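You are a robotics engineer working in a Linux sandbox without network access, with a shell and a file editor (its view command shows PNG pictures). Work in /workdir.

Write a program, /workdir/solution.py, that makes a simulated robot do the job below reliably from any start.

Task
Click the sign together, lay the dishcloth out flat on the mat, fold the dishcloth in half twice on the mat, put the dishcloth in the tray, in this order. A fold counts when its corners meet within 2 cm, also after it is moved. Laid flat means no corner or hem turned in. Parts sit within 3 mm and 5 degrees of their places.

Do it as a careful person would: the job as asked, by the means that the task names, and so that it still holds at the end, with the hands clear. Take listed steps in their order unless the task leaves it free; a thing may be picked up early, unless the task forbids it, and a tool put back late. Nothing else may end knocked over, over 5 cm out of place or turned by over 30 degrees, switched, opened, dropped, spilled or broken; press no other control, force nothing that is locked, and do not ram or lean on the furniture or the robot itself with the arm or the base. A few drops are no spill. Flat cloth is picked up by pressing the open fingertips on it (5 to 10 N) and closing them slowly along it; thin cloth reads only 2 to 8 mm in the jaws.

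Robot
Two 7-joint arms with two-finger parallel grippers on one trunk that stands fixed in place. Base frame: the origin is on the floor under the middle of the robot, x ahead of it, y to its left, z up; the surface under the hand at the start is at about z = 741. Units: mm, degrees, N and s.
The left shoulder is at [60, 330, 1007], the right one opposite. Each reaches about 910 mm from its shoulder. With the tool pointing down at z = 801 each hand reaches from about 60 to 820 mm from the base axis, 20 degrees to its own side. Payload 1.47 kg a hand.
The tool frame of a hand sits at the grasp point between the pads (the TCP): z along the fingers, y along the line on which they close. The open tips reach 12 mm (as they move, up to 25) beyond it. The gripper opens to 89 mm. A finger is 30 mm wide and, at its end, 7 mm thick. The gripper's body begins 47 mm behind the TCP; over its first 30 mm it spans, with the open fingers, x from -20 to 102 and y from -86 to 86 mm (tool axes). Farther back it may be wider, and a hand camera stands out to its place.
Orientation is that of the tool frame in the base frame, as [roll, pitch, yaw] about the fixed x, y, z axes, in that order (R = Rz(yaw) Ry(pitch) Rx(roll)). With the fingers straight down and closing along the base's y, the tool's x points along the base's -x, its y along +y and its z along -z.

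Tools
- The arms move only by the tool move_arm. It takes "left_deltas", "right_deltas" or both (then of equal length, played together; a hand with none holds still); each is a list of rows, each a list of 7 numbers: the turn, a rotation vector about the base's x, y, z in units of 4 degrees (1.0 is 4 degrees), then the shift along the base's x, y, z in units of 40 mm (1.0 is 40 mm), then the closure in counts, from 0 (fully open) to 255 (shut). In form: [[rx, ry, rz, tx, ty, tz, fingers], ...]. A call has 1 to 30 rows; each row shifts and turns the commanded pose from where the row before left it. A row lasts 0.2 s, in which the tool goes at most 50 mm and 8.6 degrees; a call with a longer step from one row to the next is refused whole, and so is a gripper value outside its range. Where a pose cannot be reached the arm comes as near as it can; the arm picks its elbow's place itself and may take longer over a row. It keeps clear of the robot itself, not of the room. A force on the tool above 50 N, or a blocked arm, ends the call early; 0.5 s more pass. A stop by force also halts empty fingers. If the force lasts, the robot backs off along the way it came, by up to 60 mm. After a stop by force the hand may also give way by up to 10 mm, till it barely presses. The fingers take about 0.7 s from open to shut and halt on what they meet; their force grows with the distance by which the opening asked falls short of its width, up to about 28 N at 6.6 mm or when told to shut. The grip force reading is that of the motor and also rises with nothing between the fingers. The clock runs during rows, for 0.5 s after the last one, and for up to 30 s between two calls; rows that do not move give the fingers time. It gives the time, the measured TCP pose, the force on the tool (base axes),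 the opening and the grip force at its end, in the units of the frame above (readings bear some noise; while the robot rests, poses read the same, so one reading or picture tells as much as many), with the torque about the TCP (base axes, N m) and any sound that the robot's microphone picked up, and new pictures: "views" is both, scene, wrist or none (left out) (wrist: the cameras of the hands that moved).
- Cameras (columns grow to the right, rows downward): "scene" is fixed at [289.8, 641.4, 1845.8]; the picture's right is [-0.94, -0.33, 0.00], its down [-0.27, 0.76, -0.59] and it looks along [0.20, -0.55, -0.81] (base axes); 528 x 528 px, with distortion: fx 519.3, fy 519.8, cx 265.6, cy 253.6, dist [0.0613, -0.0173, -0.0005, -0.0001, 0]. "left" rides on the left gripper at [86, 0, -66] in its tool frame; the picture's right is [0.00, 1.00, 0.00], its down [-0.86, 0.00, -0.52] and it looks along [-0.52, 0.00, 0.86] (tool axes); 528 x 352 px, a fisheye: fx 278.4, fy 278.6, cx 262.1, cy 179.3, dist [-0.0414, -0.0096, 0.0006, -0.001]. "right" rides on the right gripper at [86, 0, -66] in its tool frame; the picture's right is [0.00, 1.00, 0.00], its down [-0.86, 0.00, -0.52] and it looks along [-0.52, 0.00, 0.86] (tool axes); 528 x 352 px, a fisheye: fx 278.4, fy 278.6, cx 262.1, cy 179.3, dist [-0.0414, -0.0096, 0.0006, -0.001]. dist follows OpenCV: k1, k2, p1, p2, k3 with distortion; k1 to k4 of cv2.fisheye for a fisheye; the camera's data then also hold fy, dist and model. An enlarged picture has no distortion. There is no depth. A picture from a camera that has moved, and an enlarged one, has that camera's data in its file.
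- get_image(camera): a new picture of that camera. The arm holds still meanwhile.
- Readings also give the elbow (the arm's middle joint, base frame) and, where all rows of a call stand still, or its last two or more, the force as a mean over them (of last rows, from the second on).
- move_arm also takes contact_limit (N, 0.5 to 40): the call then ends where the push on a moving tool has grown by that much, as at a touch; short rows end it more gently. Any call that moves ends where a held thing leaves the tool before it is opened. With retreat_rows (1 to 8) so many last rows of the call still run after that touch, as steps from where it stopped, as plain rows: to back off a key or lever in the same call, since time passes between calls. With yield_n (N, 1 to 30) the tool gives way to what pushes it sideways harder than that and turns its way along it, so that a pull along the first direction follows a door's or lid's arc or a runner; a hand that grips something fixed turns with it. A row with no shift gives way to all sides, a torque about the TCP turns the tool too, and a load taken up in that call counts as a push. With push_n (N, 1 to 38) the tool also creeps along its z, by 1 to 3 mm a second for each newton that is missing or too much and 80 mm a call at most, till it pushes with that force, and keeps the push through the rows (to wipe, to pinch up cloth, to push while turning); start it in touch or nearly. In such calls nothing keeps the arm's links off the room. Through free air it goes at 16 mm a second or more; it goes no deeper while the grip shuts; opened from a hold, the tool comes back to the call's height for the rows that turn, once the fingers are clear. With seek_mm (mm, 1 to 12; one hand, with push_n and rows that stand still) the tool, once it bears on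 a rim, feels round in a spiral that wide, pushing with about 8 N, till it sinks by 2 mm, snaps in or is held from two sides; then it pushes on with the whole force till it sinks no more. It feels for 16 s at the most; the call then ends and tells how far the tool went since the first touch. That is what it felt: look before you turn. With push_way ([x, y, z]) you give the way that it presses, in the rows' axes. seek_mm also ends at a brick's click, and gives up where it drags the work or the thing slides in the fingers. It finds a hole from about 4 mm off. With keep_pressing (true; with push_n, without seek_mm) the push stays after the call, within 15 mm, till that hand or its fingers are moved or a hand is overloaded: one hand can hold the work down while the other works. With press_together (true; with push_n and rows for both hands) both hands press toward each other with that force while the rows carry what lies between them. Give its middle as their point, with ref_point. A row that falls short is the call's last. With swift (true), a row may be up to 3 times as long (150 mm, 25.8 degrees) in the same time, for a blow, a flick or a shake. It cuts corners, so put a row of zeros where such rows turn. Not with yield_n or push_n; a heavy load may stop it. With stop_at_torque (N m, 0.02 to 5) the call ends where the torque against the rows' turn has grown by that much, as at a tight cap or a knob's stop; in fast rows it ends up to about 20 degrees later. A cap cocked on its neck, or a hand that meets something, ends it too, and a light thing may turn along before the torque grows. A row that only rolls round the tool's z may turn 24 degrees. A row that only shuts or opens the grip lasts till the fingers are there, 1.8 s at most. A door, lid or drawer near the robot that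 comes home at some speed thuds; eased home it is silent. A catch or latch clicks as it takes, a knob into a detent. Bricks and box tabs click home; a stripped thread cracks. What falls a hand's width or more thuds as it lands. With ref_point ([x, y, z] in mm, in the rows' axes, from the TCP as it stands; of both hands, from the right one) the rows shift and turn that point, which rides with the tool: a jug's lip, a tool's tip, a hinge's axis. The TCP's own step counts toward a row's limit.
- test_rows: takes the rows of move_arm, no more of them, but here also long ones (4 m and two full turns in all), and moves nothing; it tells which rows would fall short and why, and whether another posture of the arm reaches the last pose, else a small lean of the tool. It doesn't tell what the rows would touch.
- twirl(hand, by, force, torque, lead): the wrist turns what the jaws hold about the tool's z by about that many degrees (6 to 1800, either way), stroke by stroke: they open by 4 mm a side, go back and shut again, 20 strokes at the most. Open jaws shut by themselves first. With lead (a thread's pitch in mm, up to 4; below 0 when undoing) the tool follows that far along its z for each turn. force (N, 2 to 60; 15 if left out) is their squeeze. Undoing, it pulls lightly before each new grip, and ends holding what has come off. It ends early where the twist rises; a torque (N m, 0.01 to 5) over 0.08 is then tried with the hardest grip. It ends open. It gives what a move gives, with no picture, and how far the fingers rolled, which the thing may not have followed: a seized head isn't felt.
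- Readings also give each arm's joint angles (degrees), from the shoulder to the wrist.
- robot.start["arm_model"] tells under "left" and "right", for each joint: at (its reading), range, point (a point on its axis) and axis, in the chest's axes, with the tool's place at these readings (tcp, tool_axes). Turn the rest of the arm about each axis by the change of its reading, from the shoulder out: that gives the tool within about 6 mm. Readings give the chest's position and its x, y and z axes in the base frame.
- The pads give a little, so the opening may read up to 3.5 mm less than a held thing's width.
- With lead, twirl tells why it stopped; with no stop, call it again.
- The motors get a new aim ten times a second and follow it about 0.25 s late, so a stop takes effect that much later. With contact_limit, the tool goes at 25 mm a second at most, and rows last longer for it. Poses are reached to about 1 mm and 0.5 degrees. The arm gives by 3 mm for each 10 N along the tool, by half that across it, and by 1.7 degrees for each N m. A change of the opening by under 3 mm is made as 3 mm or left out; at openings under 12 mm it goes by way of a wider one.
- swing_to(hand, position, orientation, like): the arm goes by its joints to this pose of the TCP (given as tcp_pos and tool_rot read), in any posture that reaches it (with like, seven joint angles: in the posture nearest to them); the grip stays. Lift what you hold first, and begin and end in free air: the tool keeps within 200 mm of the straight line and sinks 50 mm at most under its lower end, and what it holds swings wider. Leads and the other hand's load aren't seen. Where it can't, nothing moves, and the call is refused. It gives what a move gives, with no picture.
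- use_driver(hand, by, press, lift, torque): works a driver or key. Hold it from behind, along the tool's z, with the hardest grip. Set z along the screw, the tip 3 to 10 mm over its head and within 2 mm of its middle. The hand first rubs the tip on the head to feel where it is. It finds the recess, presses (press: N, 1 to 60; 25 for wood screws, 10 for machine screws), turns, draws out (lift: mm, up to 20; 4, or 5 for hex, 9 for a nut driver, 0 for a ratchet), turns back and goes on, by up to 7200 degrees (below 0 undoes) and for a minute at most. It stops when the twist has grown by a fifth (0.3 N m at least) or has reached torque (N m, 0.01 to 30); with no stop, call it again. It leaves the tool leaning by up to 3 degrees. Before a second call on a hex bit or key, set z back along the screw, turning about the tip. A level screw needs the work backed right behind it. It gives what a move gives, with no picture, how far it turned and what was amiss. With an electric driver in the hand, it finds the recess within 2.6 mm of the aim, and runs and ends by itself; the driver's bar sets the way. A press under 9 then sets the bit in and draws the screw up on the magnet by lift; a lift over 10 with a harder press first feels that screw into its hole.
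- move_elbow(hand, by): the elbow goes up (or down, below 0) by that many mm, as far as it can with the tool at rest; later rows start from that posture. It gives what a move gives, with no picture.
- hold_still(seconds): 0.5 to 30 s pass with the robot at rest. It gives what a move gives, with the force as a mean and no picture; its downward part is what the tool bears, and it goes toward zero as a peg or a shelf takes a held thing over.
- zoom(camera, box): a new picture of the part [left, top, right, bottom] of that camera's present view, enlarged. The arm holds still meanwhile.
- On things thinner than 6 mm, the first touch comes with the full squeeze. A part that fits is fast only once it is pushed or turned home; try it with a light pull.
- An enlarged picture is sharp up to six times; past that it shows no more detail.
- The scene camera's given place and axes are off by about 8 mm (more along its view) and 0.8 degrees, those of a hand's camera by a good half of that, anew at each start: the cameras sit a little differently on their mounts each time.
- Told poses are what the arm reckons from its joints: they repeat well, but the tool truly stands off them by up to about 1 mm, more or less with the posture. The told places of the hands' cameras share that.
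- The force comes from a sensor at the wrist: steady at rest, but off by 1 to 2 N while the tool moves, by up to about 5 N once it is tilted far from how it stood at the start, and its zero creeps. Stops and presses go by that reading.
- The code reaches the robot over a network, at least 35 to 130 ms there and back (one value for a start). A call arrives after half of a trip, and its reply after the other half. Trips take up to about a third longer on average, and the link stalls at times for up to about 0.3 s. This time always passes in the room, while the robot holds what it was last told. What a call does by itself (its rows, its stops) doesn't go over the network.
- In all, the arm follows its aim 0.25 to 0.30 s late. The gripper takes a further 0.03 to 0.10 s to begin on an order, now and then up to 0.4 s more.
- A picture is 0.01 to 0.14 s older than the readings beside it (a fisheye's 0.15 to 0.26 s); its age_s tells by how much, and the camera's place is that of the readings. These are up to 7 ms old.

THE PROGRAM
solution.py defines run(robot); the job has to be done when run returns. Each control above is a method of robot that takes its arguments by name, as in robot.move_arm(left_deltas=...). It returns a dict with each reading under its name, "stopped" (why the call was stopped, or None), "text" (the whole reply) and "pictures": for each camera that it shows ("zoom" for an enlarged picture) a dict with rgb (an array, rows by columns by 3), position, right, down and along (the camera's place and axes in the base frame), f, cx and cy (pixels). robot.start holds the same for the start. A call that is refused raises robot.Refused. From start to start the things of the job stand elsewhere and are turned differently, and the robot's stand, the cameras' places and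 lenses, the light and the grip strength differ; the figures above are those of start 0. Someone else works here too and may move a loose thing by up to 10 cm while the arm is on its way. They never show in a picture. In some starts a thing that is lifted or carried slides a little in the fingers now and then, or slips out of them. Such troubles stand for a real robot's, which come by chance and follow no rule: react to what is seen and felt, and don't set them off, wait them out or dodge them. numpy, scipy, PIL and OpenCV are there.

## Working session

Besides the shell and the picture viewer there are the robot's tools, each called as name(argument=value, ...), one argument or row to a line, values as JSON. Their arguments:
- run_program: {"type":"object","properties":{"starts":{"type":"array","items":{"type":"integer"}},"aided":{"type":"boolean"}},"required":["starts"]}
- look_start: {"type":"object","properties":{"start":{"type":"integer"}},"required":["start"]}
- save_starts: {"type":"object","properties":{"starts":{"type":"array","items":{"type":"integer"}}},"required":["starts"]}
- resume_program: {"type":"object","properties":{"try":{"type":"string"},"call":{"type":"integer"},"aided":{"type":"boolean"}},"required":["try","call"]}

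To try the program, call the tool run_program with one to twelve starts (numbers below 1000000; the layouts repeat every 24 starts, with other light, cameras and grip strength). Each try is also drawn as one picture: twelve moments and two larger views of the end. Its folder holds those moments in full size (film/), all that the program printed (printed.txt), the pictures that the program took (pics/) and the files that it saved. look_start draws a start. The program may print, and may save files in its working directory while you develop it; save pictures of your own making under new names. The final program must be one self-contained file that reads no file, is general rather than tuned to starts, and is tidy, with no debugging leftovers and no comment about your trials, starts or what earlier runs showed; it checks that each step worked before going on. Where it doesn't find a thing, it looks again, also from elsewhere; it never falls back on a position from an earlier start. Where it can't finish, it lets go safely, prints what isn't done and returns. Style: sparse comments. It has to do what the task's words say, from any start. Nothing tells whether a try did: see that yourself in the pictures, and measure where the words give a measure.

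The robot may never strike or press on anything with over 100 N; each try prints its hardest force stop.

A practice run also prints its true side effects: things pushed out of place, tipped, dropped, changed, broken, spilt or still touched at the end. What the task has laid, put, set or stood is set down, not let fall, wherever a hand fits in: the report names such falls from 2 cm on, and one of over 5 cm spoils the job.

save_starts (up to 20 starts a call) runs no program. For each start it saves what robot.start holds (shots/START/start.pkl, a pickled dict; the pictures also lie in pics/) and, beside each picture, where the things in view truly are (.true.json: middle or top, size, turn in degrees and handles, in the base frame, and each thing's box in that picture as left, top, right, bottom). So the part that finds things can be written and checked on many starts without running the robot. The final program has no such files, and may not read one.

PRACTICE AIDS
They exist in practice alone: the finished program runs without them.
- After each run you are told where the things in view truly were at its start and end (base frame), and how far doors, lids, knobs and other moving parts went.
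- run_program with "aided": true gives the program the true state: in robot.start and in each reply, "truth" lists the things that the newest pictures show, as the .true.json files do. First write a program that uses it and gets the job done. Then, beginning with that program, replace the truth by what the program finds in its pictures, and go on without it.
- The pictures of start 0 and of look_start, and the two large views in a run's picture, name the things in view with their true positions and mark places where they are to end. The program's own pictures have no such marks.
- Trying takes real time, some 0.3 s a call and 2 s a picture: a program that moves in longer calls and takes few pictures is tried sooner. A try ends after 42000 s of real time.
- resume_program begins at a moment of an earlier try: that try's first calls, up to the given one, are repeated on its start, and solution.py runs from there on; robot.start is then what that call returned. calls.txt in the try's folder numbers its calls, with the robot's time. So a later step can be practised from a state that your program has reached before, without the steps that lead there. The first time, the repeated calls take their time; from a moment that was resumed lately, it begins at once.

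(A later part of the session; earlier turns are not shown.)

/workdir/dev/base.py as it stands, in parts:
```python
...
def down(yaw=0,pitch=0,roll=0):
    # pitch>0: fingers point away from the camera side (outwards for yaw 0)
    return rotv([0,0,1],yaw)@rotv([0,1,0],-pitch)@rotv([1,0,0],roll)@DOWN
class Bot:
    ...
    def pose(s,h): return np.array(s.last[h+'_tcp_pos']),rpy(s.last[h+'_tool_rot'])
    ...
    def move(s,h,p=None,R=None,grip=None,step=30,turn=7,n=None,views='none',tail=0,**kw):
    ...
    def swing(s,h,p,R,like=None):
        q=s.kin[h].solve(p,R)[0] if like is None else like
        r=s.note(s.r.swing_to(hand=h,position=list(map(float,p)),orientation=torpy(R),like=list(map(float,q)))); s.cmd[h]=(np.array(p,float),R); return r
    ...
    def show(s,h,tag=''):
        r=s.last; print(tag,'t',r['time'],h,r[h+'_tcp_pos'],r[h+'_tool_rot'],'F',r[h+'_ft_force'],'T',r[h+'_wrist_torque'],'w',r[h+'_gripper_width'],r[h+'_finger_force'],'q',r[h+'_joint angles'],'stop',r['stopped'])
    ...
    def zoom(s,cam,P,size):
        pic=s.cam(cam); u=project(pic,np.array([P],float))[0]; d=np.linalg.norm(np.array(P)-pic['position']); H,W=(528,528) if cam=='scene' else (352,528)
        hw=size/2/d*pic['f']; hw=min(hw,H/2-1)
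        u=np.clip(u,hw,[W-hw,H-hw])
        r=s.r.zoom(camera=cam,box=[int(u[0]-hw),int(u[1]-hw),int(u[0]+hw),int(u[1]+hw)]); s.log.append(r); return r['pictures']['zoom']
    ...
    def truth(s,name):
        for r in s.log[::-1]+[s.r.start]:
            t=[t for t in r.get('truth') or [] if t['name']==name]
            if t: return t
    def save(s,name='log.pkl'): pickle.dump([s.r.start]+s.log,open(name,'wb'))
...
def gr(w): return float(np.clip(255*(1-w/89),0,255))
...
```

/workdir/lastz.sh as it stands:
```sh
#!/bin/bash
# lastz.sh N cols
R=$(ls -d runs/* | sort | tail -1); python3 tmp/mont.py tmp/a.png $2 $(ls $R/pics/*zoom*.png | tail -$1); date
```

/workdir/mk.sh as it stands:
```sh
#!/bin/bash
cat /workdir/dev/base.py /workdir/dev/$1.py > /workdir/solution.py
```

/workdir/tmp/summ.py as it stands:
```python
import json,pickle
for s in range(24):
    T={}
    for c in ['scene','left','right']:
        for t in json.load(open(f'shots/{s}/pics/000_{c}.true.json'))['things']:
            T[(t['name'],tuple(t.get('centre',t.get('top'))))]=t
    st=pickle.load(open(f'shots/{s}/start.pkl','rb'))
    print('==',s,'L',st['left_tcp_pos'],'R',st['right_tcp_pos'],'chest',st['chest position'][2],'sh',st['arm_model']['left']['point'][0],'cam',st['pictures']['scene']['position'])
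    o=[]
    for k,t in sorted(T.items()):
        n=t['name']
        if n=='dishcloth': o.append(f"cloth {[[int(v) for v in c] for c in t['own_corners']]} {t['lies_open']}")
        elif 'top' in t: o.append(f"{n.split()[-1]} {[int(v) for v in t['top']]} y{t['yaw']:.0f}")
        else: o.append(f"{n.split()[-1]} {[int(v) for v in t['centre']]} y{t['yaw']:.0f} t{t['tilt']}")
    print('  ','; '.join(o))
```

```bash
cd /workdir; python3 tmp/summ.py | head -60; cat shots/0/pics/000_scene.true.json | python3 -m json.tool --compact | head -c 5000; ls shots/0/pics
```

```text
== 0 L [445.0, 674.7, 1034.5] R [416.3, -201.8, 1078.7] chest 1006.8 sh [60.0, 330.0, 0.0] cam [ 289.8  641.4 1845.8]
   frame [678, -317, 769] y-164 t1; cloth [[316, 462, 741], [273, 199, 674], [592, 52, 742], [691, 315, 741]] 1.0; clip [689, 272, 755] y82 t0; mat [490, -100, 741] y-90; card [693, 149, 778] y-87 t4; tray [545, -543, 744] y-80; post [670, -111, 749] y98 t90; post [685, -209, 749] y176 t90
== 1 L [487.7, 387.6, 1034.6] R [451.1, -100.0, 1033.4] chest 1007.1 sh [60.0, 330.0, 0.0] cam [ 269.7 -814.  1393.6]
   block [718, 269, 750] y-76 t0; frame [697, -111, 769] y155 t1; cloth [[274, 496, 736], [271, 214, 738], [672, 205, 741], [676, 479, 741]] 1.0; clip [720, 394, 755] y-136 t0; mat [490, 0, 741] y-90; card [720, 269, 778] y-76 t4; tray [533, -393, 744] y-91; foot [715, 100, 752] y-90 t0; post [685, 221, 750] y-93 t88; post [765, 161, 749] y-97 t90; tray [533, -393, 771] y-91 t0
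== 2 L [406.6, 222.0, 1054.7] R [455.3, -661.8, 1047.0] chest 1007.0 sh [60.0, 330.0, 0.0] cam [ 164.6 -627.9 1720.1]
   block [723, 162, 750] y-62 t0; frame [746, -218, 768] y42 t0; cloth [[273, 397, 711], [276, 119, 690], [634, 90, 742], [655, 361, 741]] 0.95; clip [749, 254, 755] y-138 t0; mat [490, -100, 741] y-90; card [724, 163, 778] y-62 t4; tray [610, -449, 744] y-94; post [621, 190, 749] y124 t90; post [667, -189, 749] y-68 t91; tray [610, -449, 771] y-94 t0
== 3 L [449.7, 108.1, 1037.2] R [562.1, -334.0, 981.7] chest 1007.1 sh [60.0, 330.0, 0.0] cam [ 178.2  985.9 1590.7]
   block [677, 107, 750] y-88 t0; frame [620, -316, 769] y-156 t1; cloth [[218, 345, 702], [217, 64, 725], [614, 88, 741], [593, 368, 741]] 1.0; clip [637, 122, 755] y-90 t0; leaflet [838, -18, 873] y-98 t0; mat [440, -150, 741] y-90; card [679, 107, 778] y-88 t4; tray [544, -545, 744] y-101; foot [665, -50, 752] y-90 t0; post [657, -143, 749] y165 t90; post [663, -226, 749] y-94 t90; tray [544, -545, 771] y-101 t0
== 4 L [446.5, 121.2, 1013.4] R [373.5, -273.5, 1086.1] chest 1006.9 sh [60.0, 330.0, 0.0] cam [ 210.   912.3 1670. ]
   block [642, 78, 750] y-92 t0; frame [619, -209, 769] y18 t1; cloth [[249, 472, 741], [223, 204, 671], [547, 77, 742], [631, 345, 741]] 1.0; clip [706, 148, 755] y96 t0; mat [440, -150, 741] y-90; card [644, 78, 778] y-92 t4; tray [490, -585, 744] y-92; foot [665, -50, 752] y-90 t0; post [659, -328, 749] y115 t90; post [742, -320, 749] y-153 t90
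== 5 L [424.3, 184.6, 1044.6] R [457.9, -658.5, 1002.3] chest 1007.2 sh [60.0, 330.0, 0.0] cam [ 183.3  687.  2005.2]
   block [696, 162, 750] y-103 t0; frame [683, -55, 768] y-178 t0; cloth [[221, 406, 675], [227, 132, 738], [622, 213, 741], [561, 488, 741]] 1.0; clip [634, 251, 755] y95 t0; mat [440, -50, 741] y-90; card [697, 162, 778] y-103 t4; tray [524, -487, 744] y-81; foot [665, 50, 752] y-90 t0; post [677, -166, 749] y-86 t90; post [738, -223, 749] y125 t90; tray [524, -487, 771] y-81 t0
== 6 L [425.1, 323.2, 1006.9] R [457.5, -69.9, 1006.1] chest 1007.0 sh [60.0, 330.0, 0.0] cam [ 161.1  881.1 1910. ]
   block [703, 273, 750] y-88 t0; frame [730, -184, 768] y11 t0; cloth [[241, 553, 741], [213, 275, 709], [593, 205, 742], [638, 483, 741]] 1.0; clip [632, 271, 755] y58 t0; mat [440, 50, 741] y-90; card [705, 273, 778] y-88 t4; tray [475, -394, 744] y-90; foot [665, 150, 752] y-90 t0; post [698, 32, 749] y-12 t90; post [732, 163, 749] y-108 t90; tray [475, -394, 771] y-90 t0
== 7 L [421.7, 190.4, 1055.6] R [542.5, -220.6, 980.7] chest 1006.9 sh [60.0, 330.0, 0.0] cam [ 151.8  935.4 1779. ]
   block [579, 218, 750] y-60 t0; frame [712, -244, 768] y175 t0; cloth [[212, 542, 741], [173, 276, 679], [502, 141, 742], [592, 407, 741]] 1.0; clip [592, 334, 755] y-137 t0; leaflet [812, 90, 873] y-90 t0; mat [390, -50, 741] y-90; card [581, 219, 778] y-60 t4; tray [499, -434, 744] y-95; foot [615, 50, 752] y-90 t0; post [597, -94, 749] y95 t90; post [651, -147, 749] y-98 t90; tray [499, -434, 771] y-95 t0
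== 8 L [473.3, 343.4, 1060.1] R [452.6, -97.4, 1041.6] chest 1006.9 sh [60.0, 330.0, 0.0] cam [ 330.4  790.1 1484.1]
   block [677, 257, 750] y-88 t0; frame [684, -127, 768] y-114 t0; cloth [[273, 526, 741], [222, 265, 677], [545, 121, 742], [633, 347, 741]] 0.97; clip [701, 403, 755] y6 t0; mat [440, 0, 741] y-90; card [679, 257, 778] y-88 t4; tray [522, -421, 744] y-87; foot [665, 100, 752] y-90 t0; post [610, 262, 749] y-27 t90; post [803, -183, 749] y130 t90; tray [522, -421, 771] y-87 t0
== 9 L [390.1, 557.4, 1069.1] R [455.9, -322.1, 1030.5] chest 1007.0 sh [60.0, 330.0, 0.0] cam [ -12.7  875.7 1265.2]
   frame [617, -348, 769] y26 t1; cloth [[259, 416, 741], [270, 134, 741], [672, 145, 741], [661, 426, 741]] 1.0; clip [719, 137, 755] y-104 t0; mat [440, -150, 741] y-90; card [626, 85, 778] y-78 t4; tray [560, -562, 744] y-90; foot [665, -50, 752] y-90 t0; post [661, -264, 749] y-124 t90; post [740, -372, 749] y-28 t90; tray [560, -562, 771] y-90 t0
== 10 L [423.1, 186.4, 1023.9] R [459.4, -656.9, 1013.7] chest 1006.6 sh [60.0, 330.0, 0.0] cam [ 403.1  747.3 1468.2]
   block [741, 163, 750] y-100 t0; frame [700, -240, 768] y-79 t0; cloth [[267, 431, 698], [274, 153, 736], [673, 198, 741], [637, 477, 741]] 1.0; clip [721, 269, 755] y-3 t0; mat [490, -50, 741] y-90; card [743, 162, 778] y-100 t4; tray [592, -472, 744] y-91; foot [715, 50, 752] y-90 t0; post [676, -98, 750] y-20 t91; post [767, -70, 749] y109 t90; tray [592, -472, 771] y-91 t0
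== 11 L [437.6, 386.5, 999.2] R [462.2, -25.8, 1047.2] chest 1007.0 sh [60.0, 330.0, 0.0] cam [ 182.3 1138.5 1650.3]
   block [623, 318, 750] y-119 t0; frame [715, -44, 768] y104 t0; cloth [[233, 651, 740], [225, 379, 673], [556, 277, 742], [623, 550, 741]] 0.99; clip [757, 408, 755] y-20 t0; mat [440, 50, 741] y-90; card [625, 317, 778] y-119 t4; tray [565, -367, 744] y-94; foot [665, 150, 752] y-90 t0; post [615, 53, 750] y-17 t89; post [694, -169, 749] y-71 t90
== 12 L [430.9, 169.2, 1040.2] R [422.2, -189.7, 1064.5] chest 1007.1 sh [60.0, 330.0, 0.0] cam [ 304.2   61.7 1888. ]
   block [665, 196, 750] y-78 t0; frame [670, -179, 768] y164 t0; cloth [[229, 465, 707], [228, 188, 672], [565, 133, 742], [595, 389, 745]] 0.91; clip [578, 326, 755] y92 t0; mat [440, -50, 741] y-90; card [667, 197, 778] y-78 t4; tray [509, -455, 744] y-94; foot [665, 50, 752] y-90 t0; post [657, -271, 749] y-3 t90; post [686, -101, 749] y-130 t90; tray [509, -455, 771] y-94 t0
== 13 L [421.2, 192.2, 1008.6] R [382.6, -567.9, 1064.4] chest 1007.0 sh [60.0, 330.0, 0.0] cam [ 185.3  754.3 1418.9]
   block [613, 223, 750] y-64 t0; frame [709, -202, 768] y-128 t0; cloth [[222, 549, 741], [165, 282, 697], [521, 160, 742], [585, 426, 751]] 1.0; clip [547, 405, 755] y57 t0; leaflet [774, 87, 873] y-91 t0; mat [390, -50, 741] y-90; card [615, 223, 778] y-64 t4; tray [501, -437, 744] y-84; foot [615, 50, 752] y-90 t0; post [591, -142, 749] y-141 t90; post [599, -66, 775] y-109 t0; tray [501, -437, 771] y-84 t0
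== 14 L [425.5, 181.3, 1073.0] R [440.8, -141.2, 1046.4] chest 1007.1 sh [60.0, 330.0, 0.0] cam [ -25.7  970.9 2207.8]
   frame [751, -263, 768] y-141 t0; cloth [[378, 523, 741], [322, 264, 675], [637, 106, 742], [742, 358, 741]] 1.0; clip [779, 326, 755] y-79 t0; mat [540, -50, 741] y-90; card [763, 161, 778] y-71 t4; tray [629, -493, 744] y-84; post [690, 205, 749] y-34 t90; post [721, -60, 749] y54 t91
== 15 L [451.1, 322.8, 996.9] R [460.6, -46.9, 1037.8] chest 1007.1 sh [60.0, 330.0, 0.0] cam [  92.8 -835.  1429.2]
   block [703, 234, 750] y-63 t0; frame [660, -177, 768] y-77 t0; cloth [[234, 454, 741], [347, 196, 742], [717, 353, 741], [604, 610, 741]] 1.0; clip [572, 276, 756] y87 t2; mat [440, 0, 741] y-90; card [705, 235, 778] y-63 t4; tray [496, -449, 744] y-103; foot [665, 100, 752] y-90 t0; post [616, 240, 749] y106 t90; post [681, -8, 749] y-111 t90
== 16 L [452.7, 665.2, 990.1] R [341.0, -615.3, 1087.3] chest 1007.0 sh [60.0, 330.0, 0.0] cam [ 100.6 -689.8 1721.7]
   frame [685, -271, 768] y109 t0; cloth [[279, 408, 740], [264, 128, 729], [661, 114, 754], [680, 375, 741]] 1.0; clip [654, 177, 755] y-109 t0; mat [490, -100, 741] y-90; card [735, 154, 778] y-93 t4; tray [609, -524, 744] y-99; post [696, -180, 749] y25 t90; post [771, -290, 749] y-121 t90; tray [609, -524, 771] y-99 t0
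== 17 L [457.1, 275.8, 1010.5] R [444.8, -127.7, 1031.9] chest 1006.9 sh [60.0, 330.0, 0.0] cam [   90.  -1093.4  1647.2]
   block [686, 215, 750] y-70 t0; frame [640, -146, 769] y-168 t1; cloth [[231, 485, 689], [228, 206, 674], [569, 178, 742], [584, 459, 741]] 0.92; clip [717, 326, 755] y-90 t0; mat [440, 0, 741] y-90; card [687, 216, 778] y-70 t4; tray [495, -425, 744] y-99; foot [665, 100, 752] y-90 t0; post [650, -49, 749] y162 t90; post [723, -103, 749] y-98 t90; tray [495, -425, 771] y-99 t0
== 18 L [462.7, 336.4, 979.7] R [533.2, -62.9, 1031.5] chest 1007.0 sh [60.0, 330.0, 0.0] cam [  10.5 1133.2 2181.8]
   block [763, 292, 750] y-102 t0; frame [701, 24, 768] y112 t0; cloth [[269, 574, 696], [268, 294, 726], [664, 328, 741], [637, 608, 741]] 1.0; clip [727, 407, 755] y-135 t0; mat [490, 50, 741] y-90; card [765, 291, 778] y-102 t4; tray [561, -386, 744] y-88; foot [715, 150, 752] y-90 t0; post [674, -82, 750] y31 t89; post [688, 312, 749] y-3 t90; tray [561, -386, 771] y-88 t0
== 19 L [374.8, 271.5, 1088.2] R [410.6, -522.9, 1068.4] chest 1006.9 sh [60.0, 330.0, 0.0] cam [ 212.3  973.8 1827.8]
   frame [669, -75, 768] y-85 t3; cloth [[259, 562, 708], [298, 286, 741], [694, 361, 741], [638, 637, 741]] 1.0; clip [718, 443, 755] y-23 t0; mat [490, 50, 741] y-90; card [709, 313, 778] y-87 t4; tray [551, -321, 744] y-99; post [704, 47, 749] y46 t90; post [780, -97, 749] y-25 t90; tray [551, -321, 771] y-99 t0
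== 20 L [397.3, 236.5, 1069.8] R [475.5, -134.4, 1033.4] chest 1007.2 sh [60.0, 330.0, 0.0] cam [ -23.4  980.3 1586.4]
   block [639, 204, 750] y-94 t0; frame [681, -186, 768] y-6 t0; cloth [[216, 466, 708], [216, 185, 727], [615, 202, 741], [599, 483, 741]] 1.0; clip [622, 384, 755] y91 t0; mat [440, -50, 741] y-90; card [641, 204, 778] y-94 t4; tray [522, -482, 744] y-93; foot [665, 50, 752] y-90 t0; post [662, -80, 749] y113 t90; post [790, -135, 749] y11 t90; tray [522, -482, 771] y-93 t0
== 21 L [344.0, 612.7, 1045.8] R [443.9, -131.2, 1019.4] chest 1006.9 sh [60.0, 330.0, 0.0] cam [ 236.5 -609.4 1772.1]
   frame [787, -276, 768] y92 t0; cloth [[208, 456, 683], [266, 192, 741], [646, 324, 741], [550, 588, 741]] 1.0; clip [790, 311, 755] y-82 t0; mat [440, -50, 741] y-90; card [685, 183, 778] y-116 t4; tray [554, -489, 744] y-91; foot [665, 50, 752] y-90 t0; post [626, -139, 749] y47 t90; post [629, -279, 749] y-42 t91
== 22 L [412.0, 211.3, 1088.9] R [490.0, -615.3, 1004.7] chest 1006.9 sh [60.0, 330.0, 0.0] cam [4.0000e-01 1.0623e+03 2.2167e+03]
   block [637, 301, 750] y-62 t0; frame [702, -204, 768] y-170 t0; cloth [[227, 515, 731], [223, 237, 686], [576, 168, 742], [620, 446, 741]] 1.0; clip [679, 409, 755] y107 t0; mat [440, 0, 741] y-90; card [639, 301, 778] y-62 t4; tray [540, -423, 744] y-98; foot [665, 100, 752] y-90 t0; post [645, -81, 749] y-127 t90; post [761, -99, 749] y-139 t90; carton [870, -520, 795] y-90 t0; tray [540, -423, 771] y-98 t0
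== 23 L [421.7, 190.7, 1016.0] R [364.1, -142.3, 1079.2] chest 1007.0 sh [60.0, 330.0, 0.0] cam [ 353.8  572.7 1669.7]
   block [756, 192, 750] y-61 t0; frame [769, -265, 768] y-172 t0; cloth [[267, 393, 703], [269, 112, 731], [666, 141, 741], [634, 399, 772]] 1.0; clip [639, 404, 755] y-21 t0; mat [490, -50, 741] y-90; card [757, 193, 778] y-61 t4; tray [537, -486, 744] y-103; foot [715, 50, 752] y-90 t0; post [698, -104, 749] y169 t90; post [768, 85, 749] y62 t90
{"time_s":0.0,"things":[{"name":"card frame","centre":[678.0,-317.0,769.0],"size":[94.0,20.0,56.0],"yaw":-164.0,"tilt":1,"foot_top_z":[740.0,797.0],"box":[228,164,262,183]},{"name":"offer card","centre":[693.0,149.0,778.0],"size":[84.0,2.0,60.0],"yaw":-87.0,"tilt":4,"foot_top_z":[748.0,808.0],"box":[161,284,180,328]},{"name":"header clip","centre":[689.0,272.0,755.0],"size":[70.0,12.0,30.0],"yaw":82.0,"tilt":0,"foot_top_z":[740.0,770.0],"box":[139,340,163,374]},{"name":"sign post","centre":[685.0,-209.0,749.0],"size":[18.0,18.0,71.0],"yaw":176.0,"tilt":90,"foot_top_z":[740.0,758.0],"box":[217,198,242,210]},{"name":"sign post","centre":[670.0,-111.0,749.0],"size":[18.0,18.0,71.0],"yaw":98.0,"tilt":90,"foot_top_z":[740.0,758.0],"box":[217,220,228,244]},{"name":"dishcloth","centre":[458.0,253.0,739.0],"corners":[[691.0,315.0,741.0],[316.0,462.0,741.0],[277.0,180.0,719.0],[592.0,52.0,742.0]],"top_z":744.0,"own_corners":[[316.0,462.0,741.0],[273.0,199.0,674.0],[592.0,52.0,742.0],[691.0,315.0,741.0]],"lies_open":1.0,"box":[141,292,339,509]},{"name":"mat","top":[490.0,-100.0,741.0],"size":[460.0,330.0],"yaw":-90.0},{"name":"show tray","top":[545.0,-543.0,744.0],"size":[177.0,264.0],"yaw":-80.0}]}
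000_left.json
000_left.png
000_left.true.json
000_right.json
000_right.png
000_right.true.json
000_scene.json
000_scene.png
000_scene.true.json
```

View /workdir/start0/pics/000_scene.png

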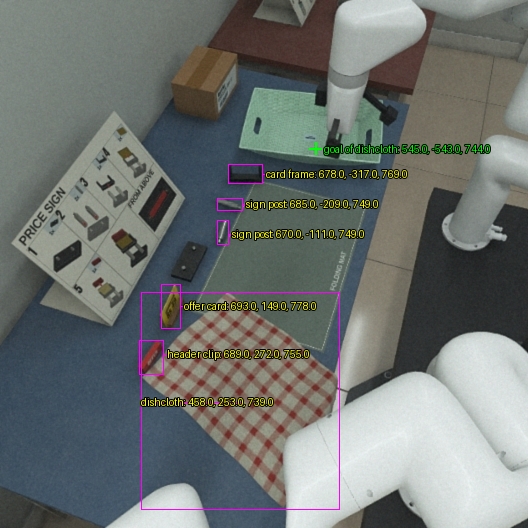

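```bash
cd /workdir; ls runs/003_start3/pics runs/004_start3/pics runs/005_start3/pics | grep -v json; cat dev/e1.py dev/e2.py; cat runs/004_start3/printed.txt | head -30
```

```text
runs/003_start3/pics:
000_left.png
000_right.png
000_scene.png
001_zoom.png
002_zoom.png
003_zoom.png
004_zoom.png
005_zoom.png
006_zoom.png
007_zoom.png

runs/004_start3/pics:
000_left.png
000_right.png
000_scene.png
002_right.png
003_zoom.png
004_zoom.png
006_right.png
007_zoom.png
008_zoom.png
009_right.png
010_zoom.png
014_right.png
014_scene.png
017_right.png
017_scene.png

runs/005_start3/pics:
000_left.png
000_right.png
000_scene.png
019_zoom.png
020_zoom.png
021_left.png
021_scene.png
022_zoom.png
023_zoom.png
024_zoom.png
025_left.png
025_scene.png
026_zoom.png
027_left.png
027_scene.png
029_left.png
029_scene.png
030_zoom.png
def run(robot):
    import os
    print(os.getcwd(), os.listdir('.'), os.path.exists('/workdir/dev'), os.cpu_count())
    b=Bot(robot)
    t0=time.time()
    b.move('left',[450,330,1000],down(0)); b.show('left'); b.extra()
    print('real',time.time()-t0); t0=time.time()
    b.move('right',[600,-50,860],down(0),views='wrist'); b.show('right'); b.extra()
    print('real',time.time()-t0); t0=time.time()
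    b.zoom('right',[665,-50,750],140)
    print('real',time.time()-t0); t0=time.time()
    b.zoom('scene',[600,-50,920],300)
    b.move('right',[600,-180,860],down(0),grip=255,views='wrist'); b.show('right')
    b.zoom('right',[660,-185,750],170)
    b.zoom('scene',[600,-180,920],300)
    b.move('right',[560,-310,880],down(0),grip=0,views='wrist'); b.show('right')
    b.zoom('right',[620,-316,770],130)
    b.move('right',[600,-50,860],down(0),grip=255)
    b.move('right',[600,-50,773],down(0),tail=2); b.show('right')
    b.move('right',[640,-50,773],down(0),step=2,contact_limit=15,views='both'); b.show('right'); b.extra()
    print(b.truth('sign foot'))
    b.move('right',[590,-50,773],down(0),tail=2); b.show('right')
    b.move('right',[590,-50,750],down(0),step=2,contact_limit=4); b.show('right'); b.extra()
    b.move('right',[590,-50,900],down(0),grip=0,views='both'); b.show('right')
    print(b.truth('sign foot'))
    b.save()
def tip(w): return 12+13*np.sqrt(max(0,1-(w/89)**2))
def pinch(b,h,xy,R,w=50,F=7,n=14):
    g=255*(1-w/89)
    b.move(h,[*xy,800],R,grip=g,tail=1); b.show(h,'above')
    b.move(h,[*xy,741+tip(w)+6],R)
    b.move(h,push_n=F,n=6); b.show(h,'pressed'); b.extra()
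    rows=[[0]*6+[g+(255-g)*(i+1)/n] for i in range(n)]+[[0]*6+[255]]*3
    b.note(b.r.move_arm(**{h+'_deltas':rows},push_n=F,views='none')); b.grip[h]=255; b.cmd[h]=(b.pose(h)[0],R); b.show(h,'closed'); b.extra()
def cl(b):
    t=b.truth('dishcloth')[0]; print('cloth',t['own_corners'],t['lies_open'],t['top_z'],{k:v for k,v in t.items() if k not in ('name','centre','corners','own_corners','lies_open','top_z')})
def run(robot):
    b=Bot(robot)
    t0=time.time()
    b.swing('right',[450,-100,1000],down(180)); b.show('right'); b.extra()
    b.swing('left',[450,330,1000],down(180)); b.show('left'); b.extra()
    print('real',time.time()-t0); t0=time.time()
    for p in ([500,300,900],[501,300,900],[503,300,900],[503,300.5,900],[400,200,850],[600,400,850]):
        b.move('left',p,down(180)); b.show('left',p)
    b.move('left',tail=2); b.show('left')
    b.move('right',[480,150,860],down(-90,30))
    pinch(b,'left',[563,345],down(180),w=40)
    print('real',time.time()-t0); t0=time.time()
    b.zoom('scene',[563,345,760],200); b.zoom('right',[563,345,760],200)
    b.move('left',[563,345,800],step=10,views='both'); b.show('left'); cl(b)
    b.zoom('scene',[563,345,760],200); b.zoom('right',[563,345,760],200);  b.zoom('left',[563,345,780],100)
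    b.move('left',[563,345,900],step=10,views='both'); b.show('left'); cl(b)
    b.zoom('scene',[563,345,800],400)
    print('real',time.time()-t0); t0=time.time()
    b.move('left',[563,345,770],step=10,views='both'); b.show('left'); cl(b)
    b.move('left',grip=120,tail=2); b.move('left',[563,345,900],views='both'); cl(b)
    b.zoom('scene',[563,345,760],200)
    b.save()
/workdir/runs/004_start3 ['.link', 'solution.py', 'printed.txt', 'pics'] True 2
 t 2.2 left [449.5, 329.8, 999.9] [-180.0, 0.1, 179.9] F [0.0, -0.3, 0.3] T [0.04, 0.0, 0.0] w 88.8 0.1 q [20.5, -17.6, -18.4, 128.5, -5.8, 68.2, -175.0] stop None
   | left joints allow a turn about the tool's z of: [0.0, -360.0]
real 1.2327024936676025
 t 4.9 right [601.2, -50.8, 859.0] [-180.0, -0.2, 179.8] F [0.0, -0.4, -0.4] T [0.04, 0.01, 0.0] w 88.8 0.1 q [162.6, -54.6, -113.8, 86.4, -51.1, 73.1, -124.6] stop None
   | right joints allow a turn about the tool's z of: [310.0, -50.0]
real 2.042964220046997
real 0.43303704261779785
 t 7.4 right [600.0, -178.2, 860.4] [-179.9, 0.2, -179.7] F [0.0, -0.3, -0.3] T [0.04, 0.0, 0.0] w 0.0 22.7 q [141.0, -49.6, -108.8, 100.4, -50.7, 68.9, -133.4] stop None
 t 9.8 right [559.8, -311.1, 880.2] [179.8, 0.0, -180.0] F [-0.3, 0.0, -0.6] T [-0.01, -0.03, 0.01] w 88.8 0.0 q [113.2, -44.1, -98.4, 114.3, -48.1, 67.1, -144.9] stop None
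 t 13.8 right [599.7, -49.8, 772.7] [179.9, 0.4, 179.9] F [0.1, 0.0, -0.1] T [0.0, 0.02, 0.0] w 0.0 22.8 q [164.3, -60.4, -120.0, 89.6, -56.9, 64.1, -121.7] stop None
 t 18.6 right [638.2, -48.8, 773.8] [-179.9, -0.3, 180.0] F [-4.4, -0.8, 1.9] T [0.01, 0.01, -0.01] w 0.0 22.2 q [169.3, -65.1, -121.2, 77.3, -56.3, 68.8, -127.1] stop None
   | right joints allow a turn about the tool's z of: [300.0, -50.0]
[{'name': 'sign foot', 'centre': [681.0, -49.0, 752.0], 'size': [110.0, 55.0, 25.0], 'yaw': -90.0, 'tilt': 0, 'foot_top_z': [740.0, 765.0]}]
 t 20.0 right [591.5, -51.3, 772.1] [-180.0, 0.2, -180.0] F [0.0, -0.3, -0.2] T [0.04, 0.02, 0.0] w 0.0 22.3 q [162.9, -60.4, -118.8, 91.7, -57.9, 64.2, -120.5] stop None
 t 22.0 right [591.4, -50.5, 764.7] [-180.0, 0.2, -180.0] F [-0.3, -0.5, 0.7] T [0.04, -0.01, 0.01] w 0.0 22.6 q [163.7, -60.5, -120.1, 91.6, -57.7, 63.2, -120.6] stop stopped in row 7 (right hand): the force on the tool changed by as much as was asked; the commanded pose now lies on the row's line, as far along as the tool got
   | right joints allow a turn about the tool's z of: [300.0, -60.0] / stopped in row 7 (right hand): the force on the tool changed by as much as was asked; the commanded pose now lies on the row's line, as far along as the tool got
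 t 23.5 right [590.2, -50.3, 900.0] [179.9, 0.0, -180.0] F [-0.1, -0.4, -0.3] T [0.04, -0.01, 0.0] w 88.8 0.1 q [160.4, -51.6, -109.5, 86.8, -49.3, 76.9, -124.6] stop None
[{'name': 'sign foot', 'centre': [681.0, -49.0, 752.0], 'size': [110.0, 55.0, 25.0], 'yaw': -90.0, 'tilt': 0, 'foot_top_z': [740.0, 765.0]}]
```

```bash
cd /workdir; W=1600 python3 tmp/mont.py tmp/a.png 3 runs/003_start3/pics/00[1-7]_zoom.png runs/004_start3/pics/003_zoom.png  runs/004_start3/pics/007_zoom.png; cat tmp/mont.py
```

```text
import sys,os
from PIL import Image
out=sys.argv[1]; n=int(sys.argv[2]); fs=sys.argv[3:]
ims=[Image.open(f).convert('RGB') for f in fs]
w=max(i.width for i in ims);h=max(i.height for i in ims)
im=Image.new('RGB',(w*n,h*((len(ims)+n-1)//n)))
for k,i in enumerate(ims): im.paste(i,(w*(k%n),h*(k//n)))
W=int(os.environ.get('W',1200))
if im.width>W: im=im.resize((W,im.height*W//im.width),Image.LANCZOS)
im.save(out)
```

View /workdir/tmp/a.png

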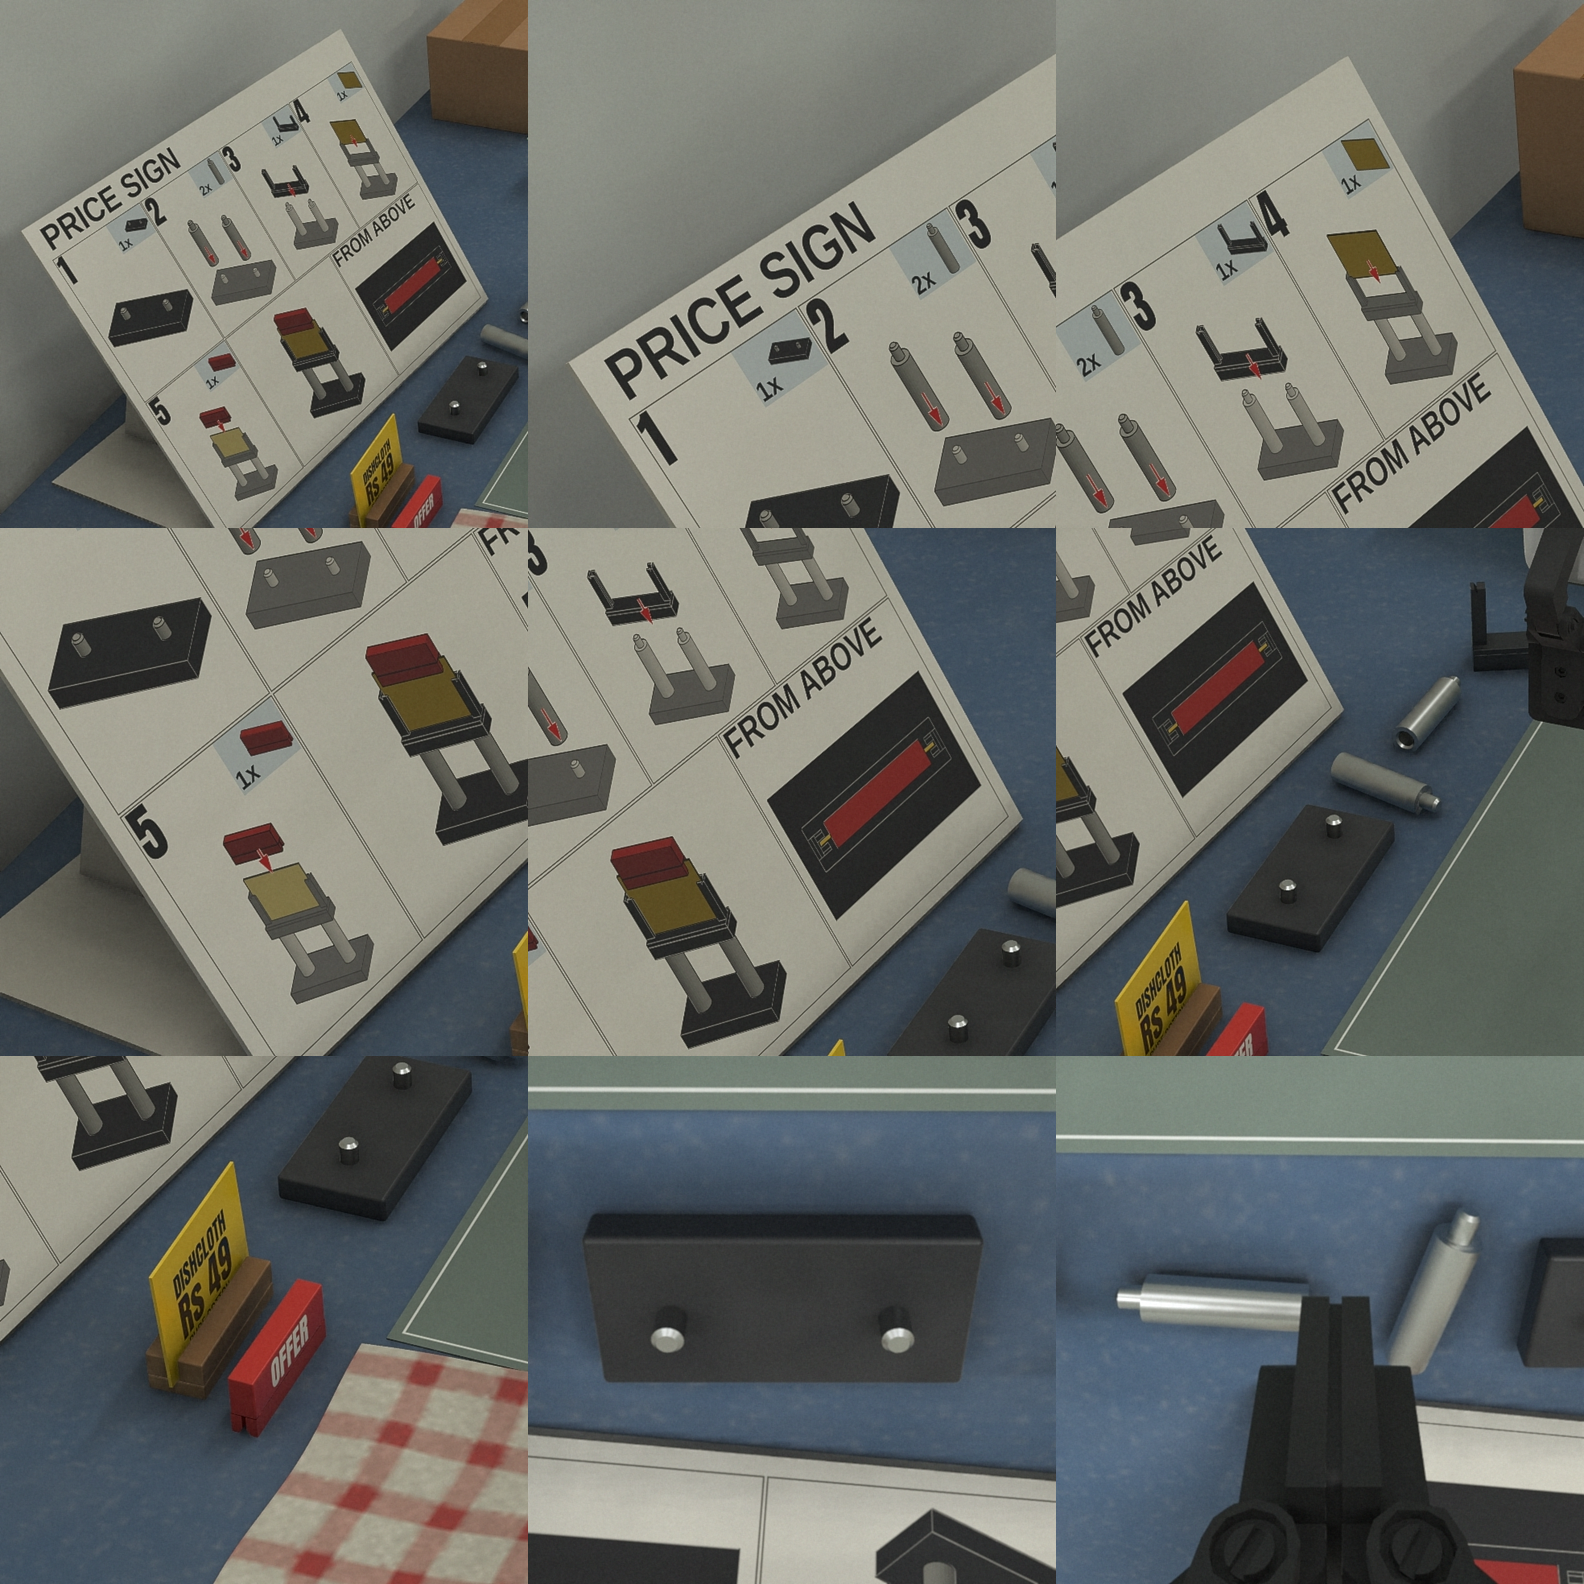

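```bash
cd /workdir; cat >> dev/base.py <<'EOF'
def tr(b,name):
    T=b.truth(name); print('  T',name,[(t['centre'],t['yaw'],t['tilt'],t['foot_top_z']) for t in T]); return T
def dirv(a): return np.array([np.cos(np.radians(a)),np.sin(np.radians(a)),0])
def lookpose(P,yaw,elev,dist):
    # camera at dist from P, looking down by elev along heading yaw, camera above the fingers
    R=down(180+yaw,-(90-elev+31)); along=R@[-.5158,0,.8567]
    return np.array(P)-along*dist-R@[86,0,-66],R
EOF
cat > dev/e30.py <<'EOF'
def run(robot):
    b=Bot(robot); h='right'
    b.swing('left',[450,400,1000],down(180))
    F=np.array(tr(b,'sign foot')[0]['centre']); P=tr(b,'sign post'); fr=tr(b,'card frame')[0]
    p,R=lookpose(F,0,75,210); b.swing(h,p,R); b.show(h); b.zoom(h,F,130)
    C=np.array(fr['centre'])
    p,R=lookpose(C,0,80,200); b.move(h,p,R); b.show(h); b.zoom(h,C,120)
    p,R=lookpose(C,0,60,200); b.move(h,p,R); b.show(h); b.zoom(h,C,120); b.zoom(h,C+[-42,0,25],40)
    p,R=lookpose(C,60,60,200); b.move(h,p,R); b.show(h); b.zoom(h,C,120)
    t=min(P,key=lambda t:t['centre'][0]); C=np.array(t['centre']); a=t['yaw']; A=dirv(a); al=18
    R=down(a-180,al); G=C+A*4; zt=R[:,2]
    tz=741.5+24.7*np.cos(np.radians(al))+15*np.sin(np.radians(al)); d=(tz-749)/np.cos(np.radians(al)); T=G-zt*d
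    print('d',d)
    b.move(h,T+Z*90,R,grip=gr(45)); b.show(h); b.zoom(h,C,110)
    b.move(h,T+Z*10,R); b.move(h,T,R,step=4); b.show(h); b.zoom(h,C,110)
    b.move(h,grip=255,n=1,tail=2); b.show(h); b.zoom(h,C,110); tr(b,'sign post')
    b.move(h,T+Z*80,step=20); b.show(h); b.zoom(h,b.pose(h)[0]+zt*d,110); tr(b,'sign post')
    R=down(180,al-90); zt=R[:,2]; peg=F*[1,1,0]+[0,-30,755]
    T=peg+Z*39.5-zt*d
    b.move(h,T+Z*80-[40,0,0],R); b.show(h)
    b.move(h,T+Z*20,R,step=15); b.show(h); b.zoom(h,peg,130); tr(b,'sign post')
    p,R=lookpose(peg+Z*20,-60,55,260); b.swing('left',p,R); b.zoom('left',peg+Z*40,130)
    b.save()
EOF
./mk.sh e30
```

```text
(no output)
```

run_program(
  starts=[7],
  aided=true,
)

```text
start 7: the program ran to its end; ended at 35 s after 24 calls; force stops 0; side effects: price post1 is still touched; picture: runs/039_start7/film.png
truly, at the start (base frame, mm): card frame middle [712.0, -244.0, 768.0], turned 175.0 degrees; offer card middle [581.0, 219.0, 778.0], turned -60.0 degrees; header clip middle [592.0, 334.0, 755.0], turned -137.0 degrees; sign post middle [651.0, -147.0, 749.0], turned -98.0 degrees; sign post middle [597.0, -94.0, 749.0], turned 95.0 degrees; dishcloth middle [361.0, 337.0, 739.0], its own corners [[212.0, 542.0, 741.0], [173.0, 276.0, 679.0], [502.0, 141.0, 742.0], [592.0, 407.0, 741.0]], 100% lying open; mat top [390.0, -50.0, 741.0], turned -90.0 degrees; show tray top [499.0, -434.0, 744.0], turned -95.0 degrees; tray middle [499.0, -434.0, 771.0], turned -95.0 degrees; card block middle [579.0, 218.0, 750.0], turned -60.0 degrees; sign foot middle [615.0, 50.0, 752.0], turned -90.0 degrees; leaflet middle [812.0, 90.0, 873.0], turned -90.0 degrees
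truly, at the end (base frame, mm): card frame middle [712.0, -244.0, 768.0], turned 175.0 degrees; offer card middle [581.0, 219.0, 778.0], turned -60.0 degrees; header clip middle [592.0, 334.0, 755.0], turned -137.0 degrees; sign post middle [644.0, -146.0, 749.0], turned 173.0 degrees; sign post middle [604.0, -33.0, 904.0], turned -161.0 degrees; dishcloth middle [361.0, 337.0, 739.0], its own corners [[212.0, 542.0, 741.0], [173.0, 276.0, 679.0], [502.0, 141.0, 742.0], [592.0, 407.0, 741.0]], 100% lying open; mat top [390.0, -50.0, 741.0], turned -90.0 degrees; show tray top [499.0, -434.0, 744.0], turned -95.0 degrees; sign foot middle [615.0, 50.0, 752.0], turned -90.0 degrees; card block middle [579.0, 218.0, 750.0], turned -60.0 degrees; leaflet middle [812.0, 90.0, 873.0], turned -90.0 degrees; tray middle [499.0, -434.0, 771.0], turned -95.0 degrees
  T sign foot [([615.0, 50.0, 752.0], -90.0, 0, [740.0, 765.0])]
  T sign post [([651.0, -147.0, 749.0], -98.0, 90, [740.0, 758.0]), ([597.0, -94.0, 749.0], 95.0, 90, [740.0, 758.0])]
  T card frame [([712.0, -244.0, 768.0], 175.0, 0, [740.0, 796.0])]
 t 8.3 right [548.8, 49.6, 847.4] [179.7, -45.9, 0.3] F [-0.4, 0.5, -0.2] T [-0.05, -0.06, -0.05] w 88.9 0.1 q [102.3, 50.3, -60.2, 120.6, 23.8, 4.1, 40.2] stop None
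 t 11.9 right [656.0, -242.1, 858.6] [-180.0, -41.1, -0.1] F [-0.4, 0.7, -0.4] T [-0.07, -0.09, -0.06] w 88.9 0.1 q [33.5, 23.0, -25.2, 130.7, -3.2, -12.1, 17.1] stop None
 t 13.9 right [628.8, -243.7, 834.3] [-179.7, -61.0, -0.1] F [-0.7, 0.9, -0.3] T [-0.06, -0.09, -0.11] w 88.9 0.0 q [40.6, 38.2, -28.9, 139.5, 7.2, -51.5, 19.1] stop None
 t 16.4 right [670.3, -316.7, 834.4] [180.0, -60.9, 59.8] F [-0.1, 0.6, -1.0] T [0.07, -0.09, -0.05] w 88.9 0.0 q [-6.9, 66.1, -26.3, 71.2, -86.7, -78.6, 50.1] stop None
d 21.68782876170648
 t 19.3 right [612.5, -137.8, 853.9] [175.5, -0.1, 87.6] F [-0.1, -0.2, 0.1] T [0.05, -0.01, 0.01] w 44.9 0.0 q [27.2, 75.2, -56.1, 23.5, -127.3, -86.6, 100.3] stop None
 t 21.9 right [614.1, -136.6, 769.2] [174.9, -0.3, 87.6] F [-2.8, -0.1, 9.1] T [-0.01, -0.32, -0.01] w 44.9 0.0 q [34.6, 75.4, -53.3, 43.6, -127.3, -72.4, 92.5] stop None
 t 23.6 right [613.0, -137.0, 766.1] [175.5, -0.7, 87.7] F [-0.6, -0.1, 4.7] T [0.07, 0.05, 0.01] w 17.6 27.8 q [34.3, 75.6, -52.9, 43.8, -127.0, -72.4, 91.9] stop None
  T sign post [([644.0, -146.0, 749.0], 173.0, 90, [738.0, 759.0]), ([607.0, -90.0, 749.0], 13.0, 89, [737.0, 761.0])]
 t 25.0 right [613.1, -138.3, 843.5] [175.4, -0.5, 87.7] F [-0.2, 0.0, -0.5] T [-0.02, -0.03, 0.0] w 17.2 27.7 q [31.5, 72.5, -56.1, 34.6, -127.6, -82.3, 95.7] stop None
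  T sign post [([644.0, -146.0, 749.0], 173.0, 90, [738.0, 759.0]), ([607.0, -91.0, 826.0], 13.0, 90, [815.0, 838.0])]
 t 30.1 right [572.5, -35.3, 877.1] [-92.9, -82.9, -91.7] F [-1.1, 1.3, -0.4] T [0.0, 0.0, -0.17] w 17.2 27.8 q [95.2, 75.0, -47.5, 116.1, 77.0, -45.4, 19.5] stop None
 t 31.3 right [586.3, -35.0, 856.6] [-93.1, -82.9, -91.5] F [-1.2, 1.1, -0.2] T [0.0, 0.03, -0.14] w 17.2 27.9 q [92.2, 78.7, -46.5, 111.8, 77.5, -45.5, 19.8] stop stopped in row 4 (right hand): the arm was blocked; the commanded pose is now the measured one
  T sign post [([644.0, -146.0, 749.0], 173.0, 90, [738.0, 759.0]), ([604.0, -33.0, 904.0], -161.0, 9, [867.0, 941.0])]
```

```bash
cd /workdir; W=1600 ./lastz.sh 12 4; python3 - <<'EOF'
import pickle,numpy as np
np.set_printoptions(precision=2,suppress=True)
st=pickle.load(open('shots/0/start.pkl','rb'))
for h in ('left','right'):
    m=st['arm_model'][h]
    for k,v in m.items(): print(h,k,v)
EOF
```

```text
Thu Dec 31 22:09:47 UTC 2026
left at [-28.9, 7.44, -14.02, 97.18, 1.95, 75.42, 136.86]
left range [[-175.0, 175.0], [-116.0, 118.0], [-175.0, 175.0], [-3.0, 181.0], [-175.0, 175.0], [-95.0, 178.0], [-175.0, 175.0]]
left point [[60.0, 330.0, 0.0], [60.0, 330.0, 0.0], [93.2, 348.3, 290.5], [131.3, 383.9, 283.9], [388.6, 622.6, 273.8], [388.6, 622.6, 273.8], [444.2, 674.9, 177.1]]
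left axis [[0.0, 0.0, -1.0], [-0.4833, 0.8755, 0.0], [-0.1134, -0.0626, -0.9916], [-0.6792, 0.7333, 0.0314], [-0.7053, -0.6639, 0.2486], [-0.6857, 0.7279, -0.0016], [-0.0034, -0.0011, 1.0]]
left slides [False, False, False, False, False, False, False]
left tcp [444.8, 675.0, 27.3]
left tool_axes [[-1.0, -0.0027, -0.0034], [-0.0028, 1.0, 0.001], [0.0034, 0.0011, -1.0]]
right at [80.35, -31.2, -45.71, 117.06, -21.85, 86.1, -139.35]
right range [[-175.0, 175.0], [-116.0, 118.0], [-175.0, 175.0], [-3.0, 181.0], [-175.0, 175.0], [-95.0, 178.0], [-175.0, 175.0]]
right point [[60.0, -330.0, 0.0], [60.0, -330.0, 0.0], [34.5, -479.6, 250.6], [76.8, -455.0, 269.6], [358.6, -251.2, 318.5], [358.6, -251.2, 318.5], [416.4, -201.6, 221.6]]
right axis [[0.0, 0.0, 1.0], [-0.9858, 0.1677, 0.0], [-0.0869, -0.5107, 0.8553], [-0.5858, 0.7206, 0.3708], [0.7571, 0.6499, -0.0669], [-0.6514, 0.7588, -0.0006], [0.0013, 0.0003, -1.0]]
right slides [False, False, False, False, False, False, False]
right tcp [416.6, -201.6, 71.8]
right tool_axes [[-1.0, 0.0001, -0.0013], [0.0001, 1.0, 0.0003], [0.0013, 0.0003, -1.0]]
```

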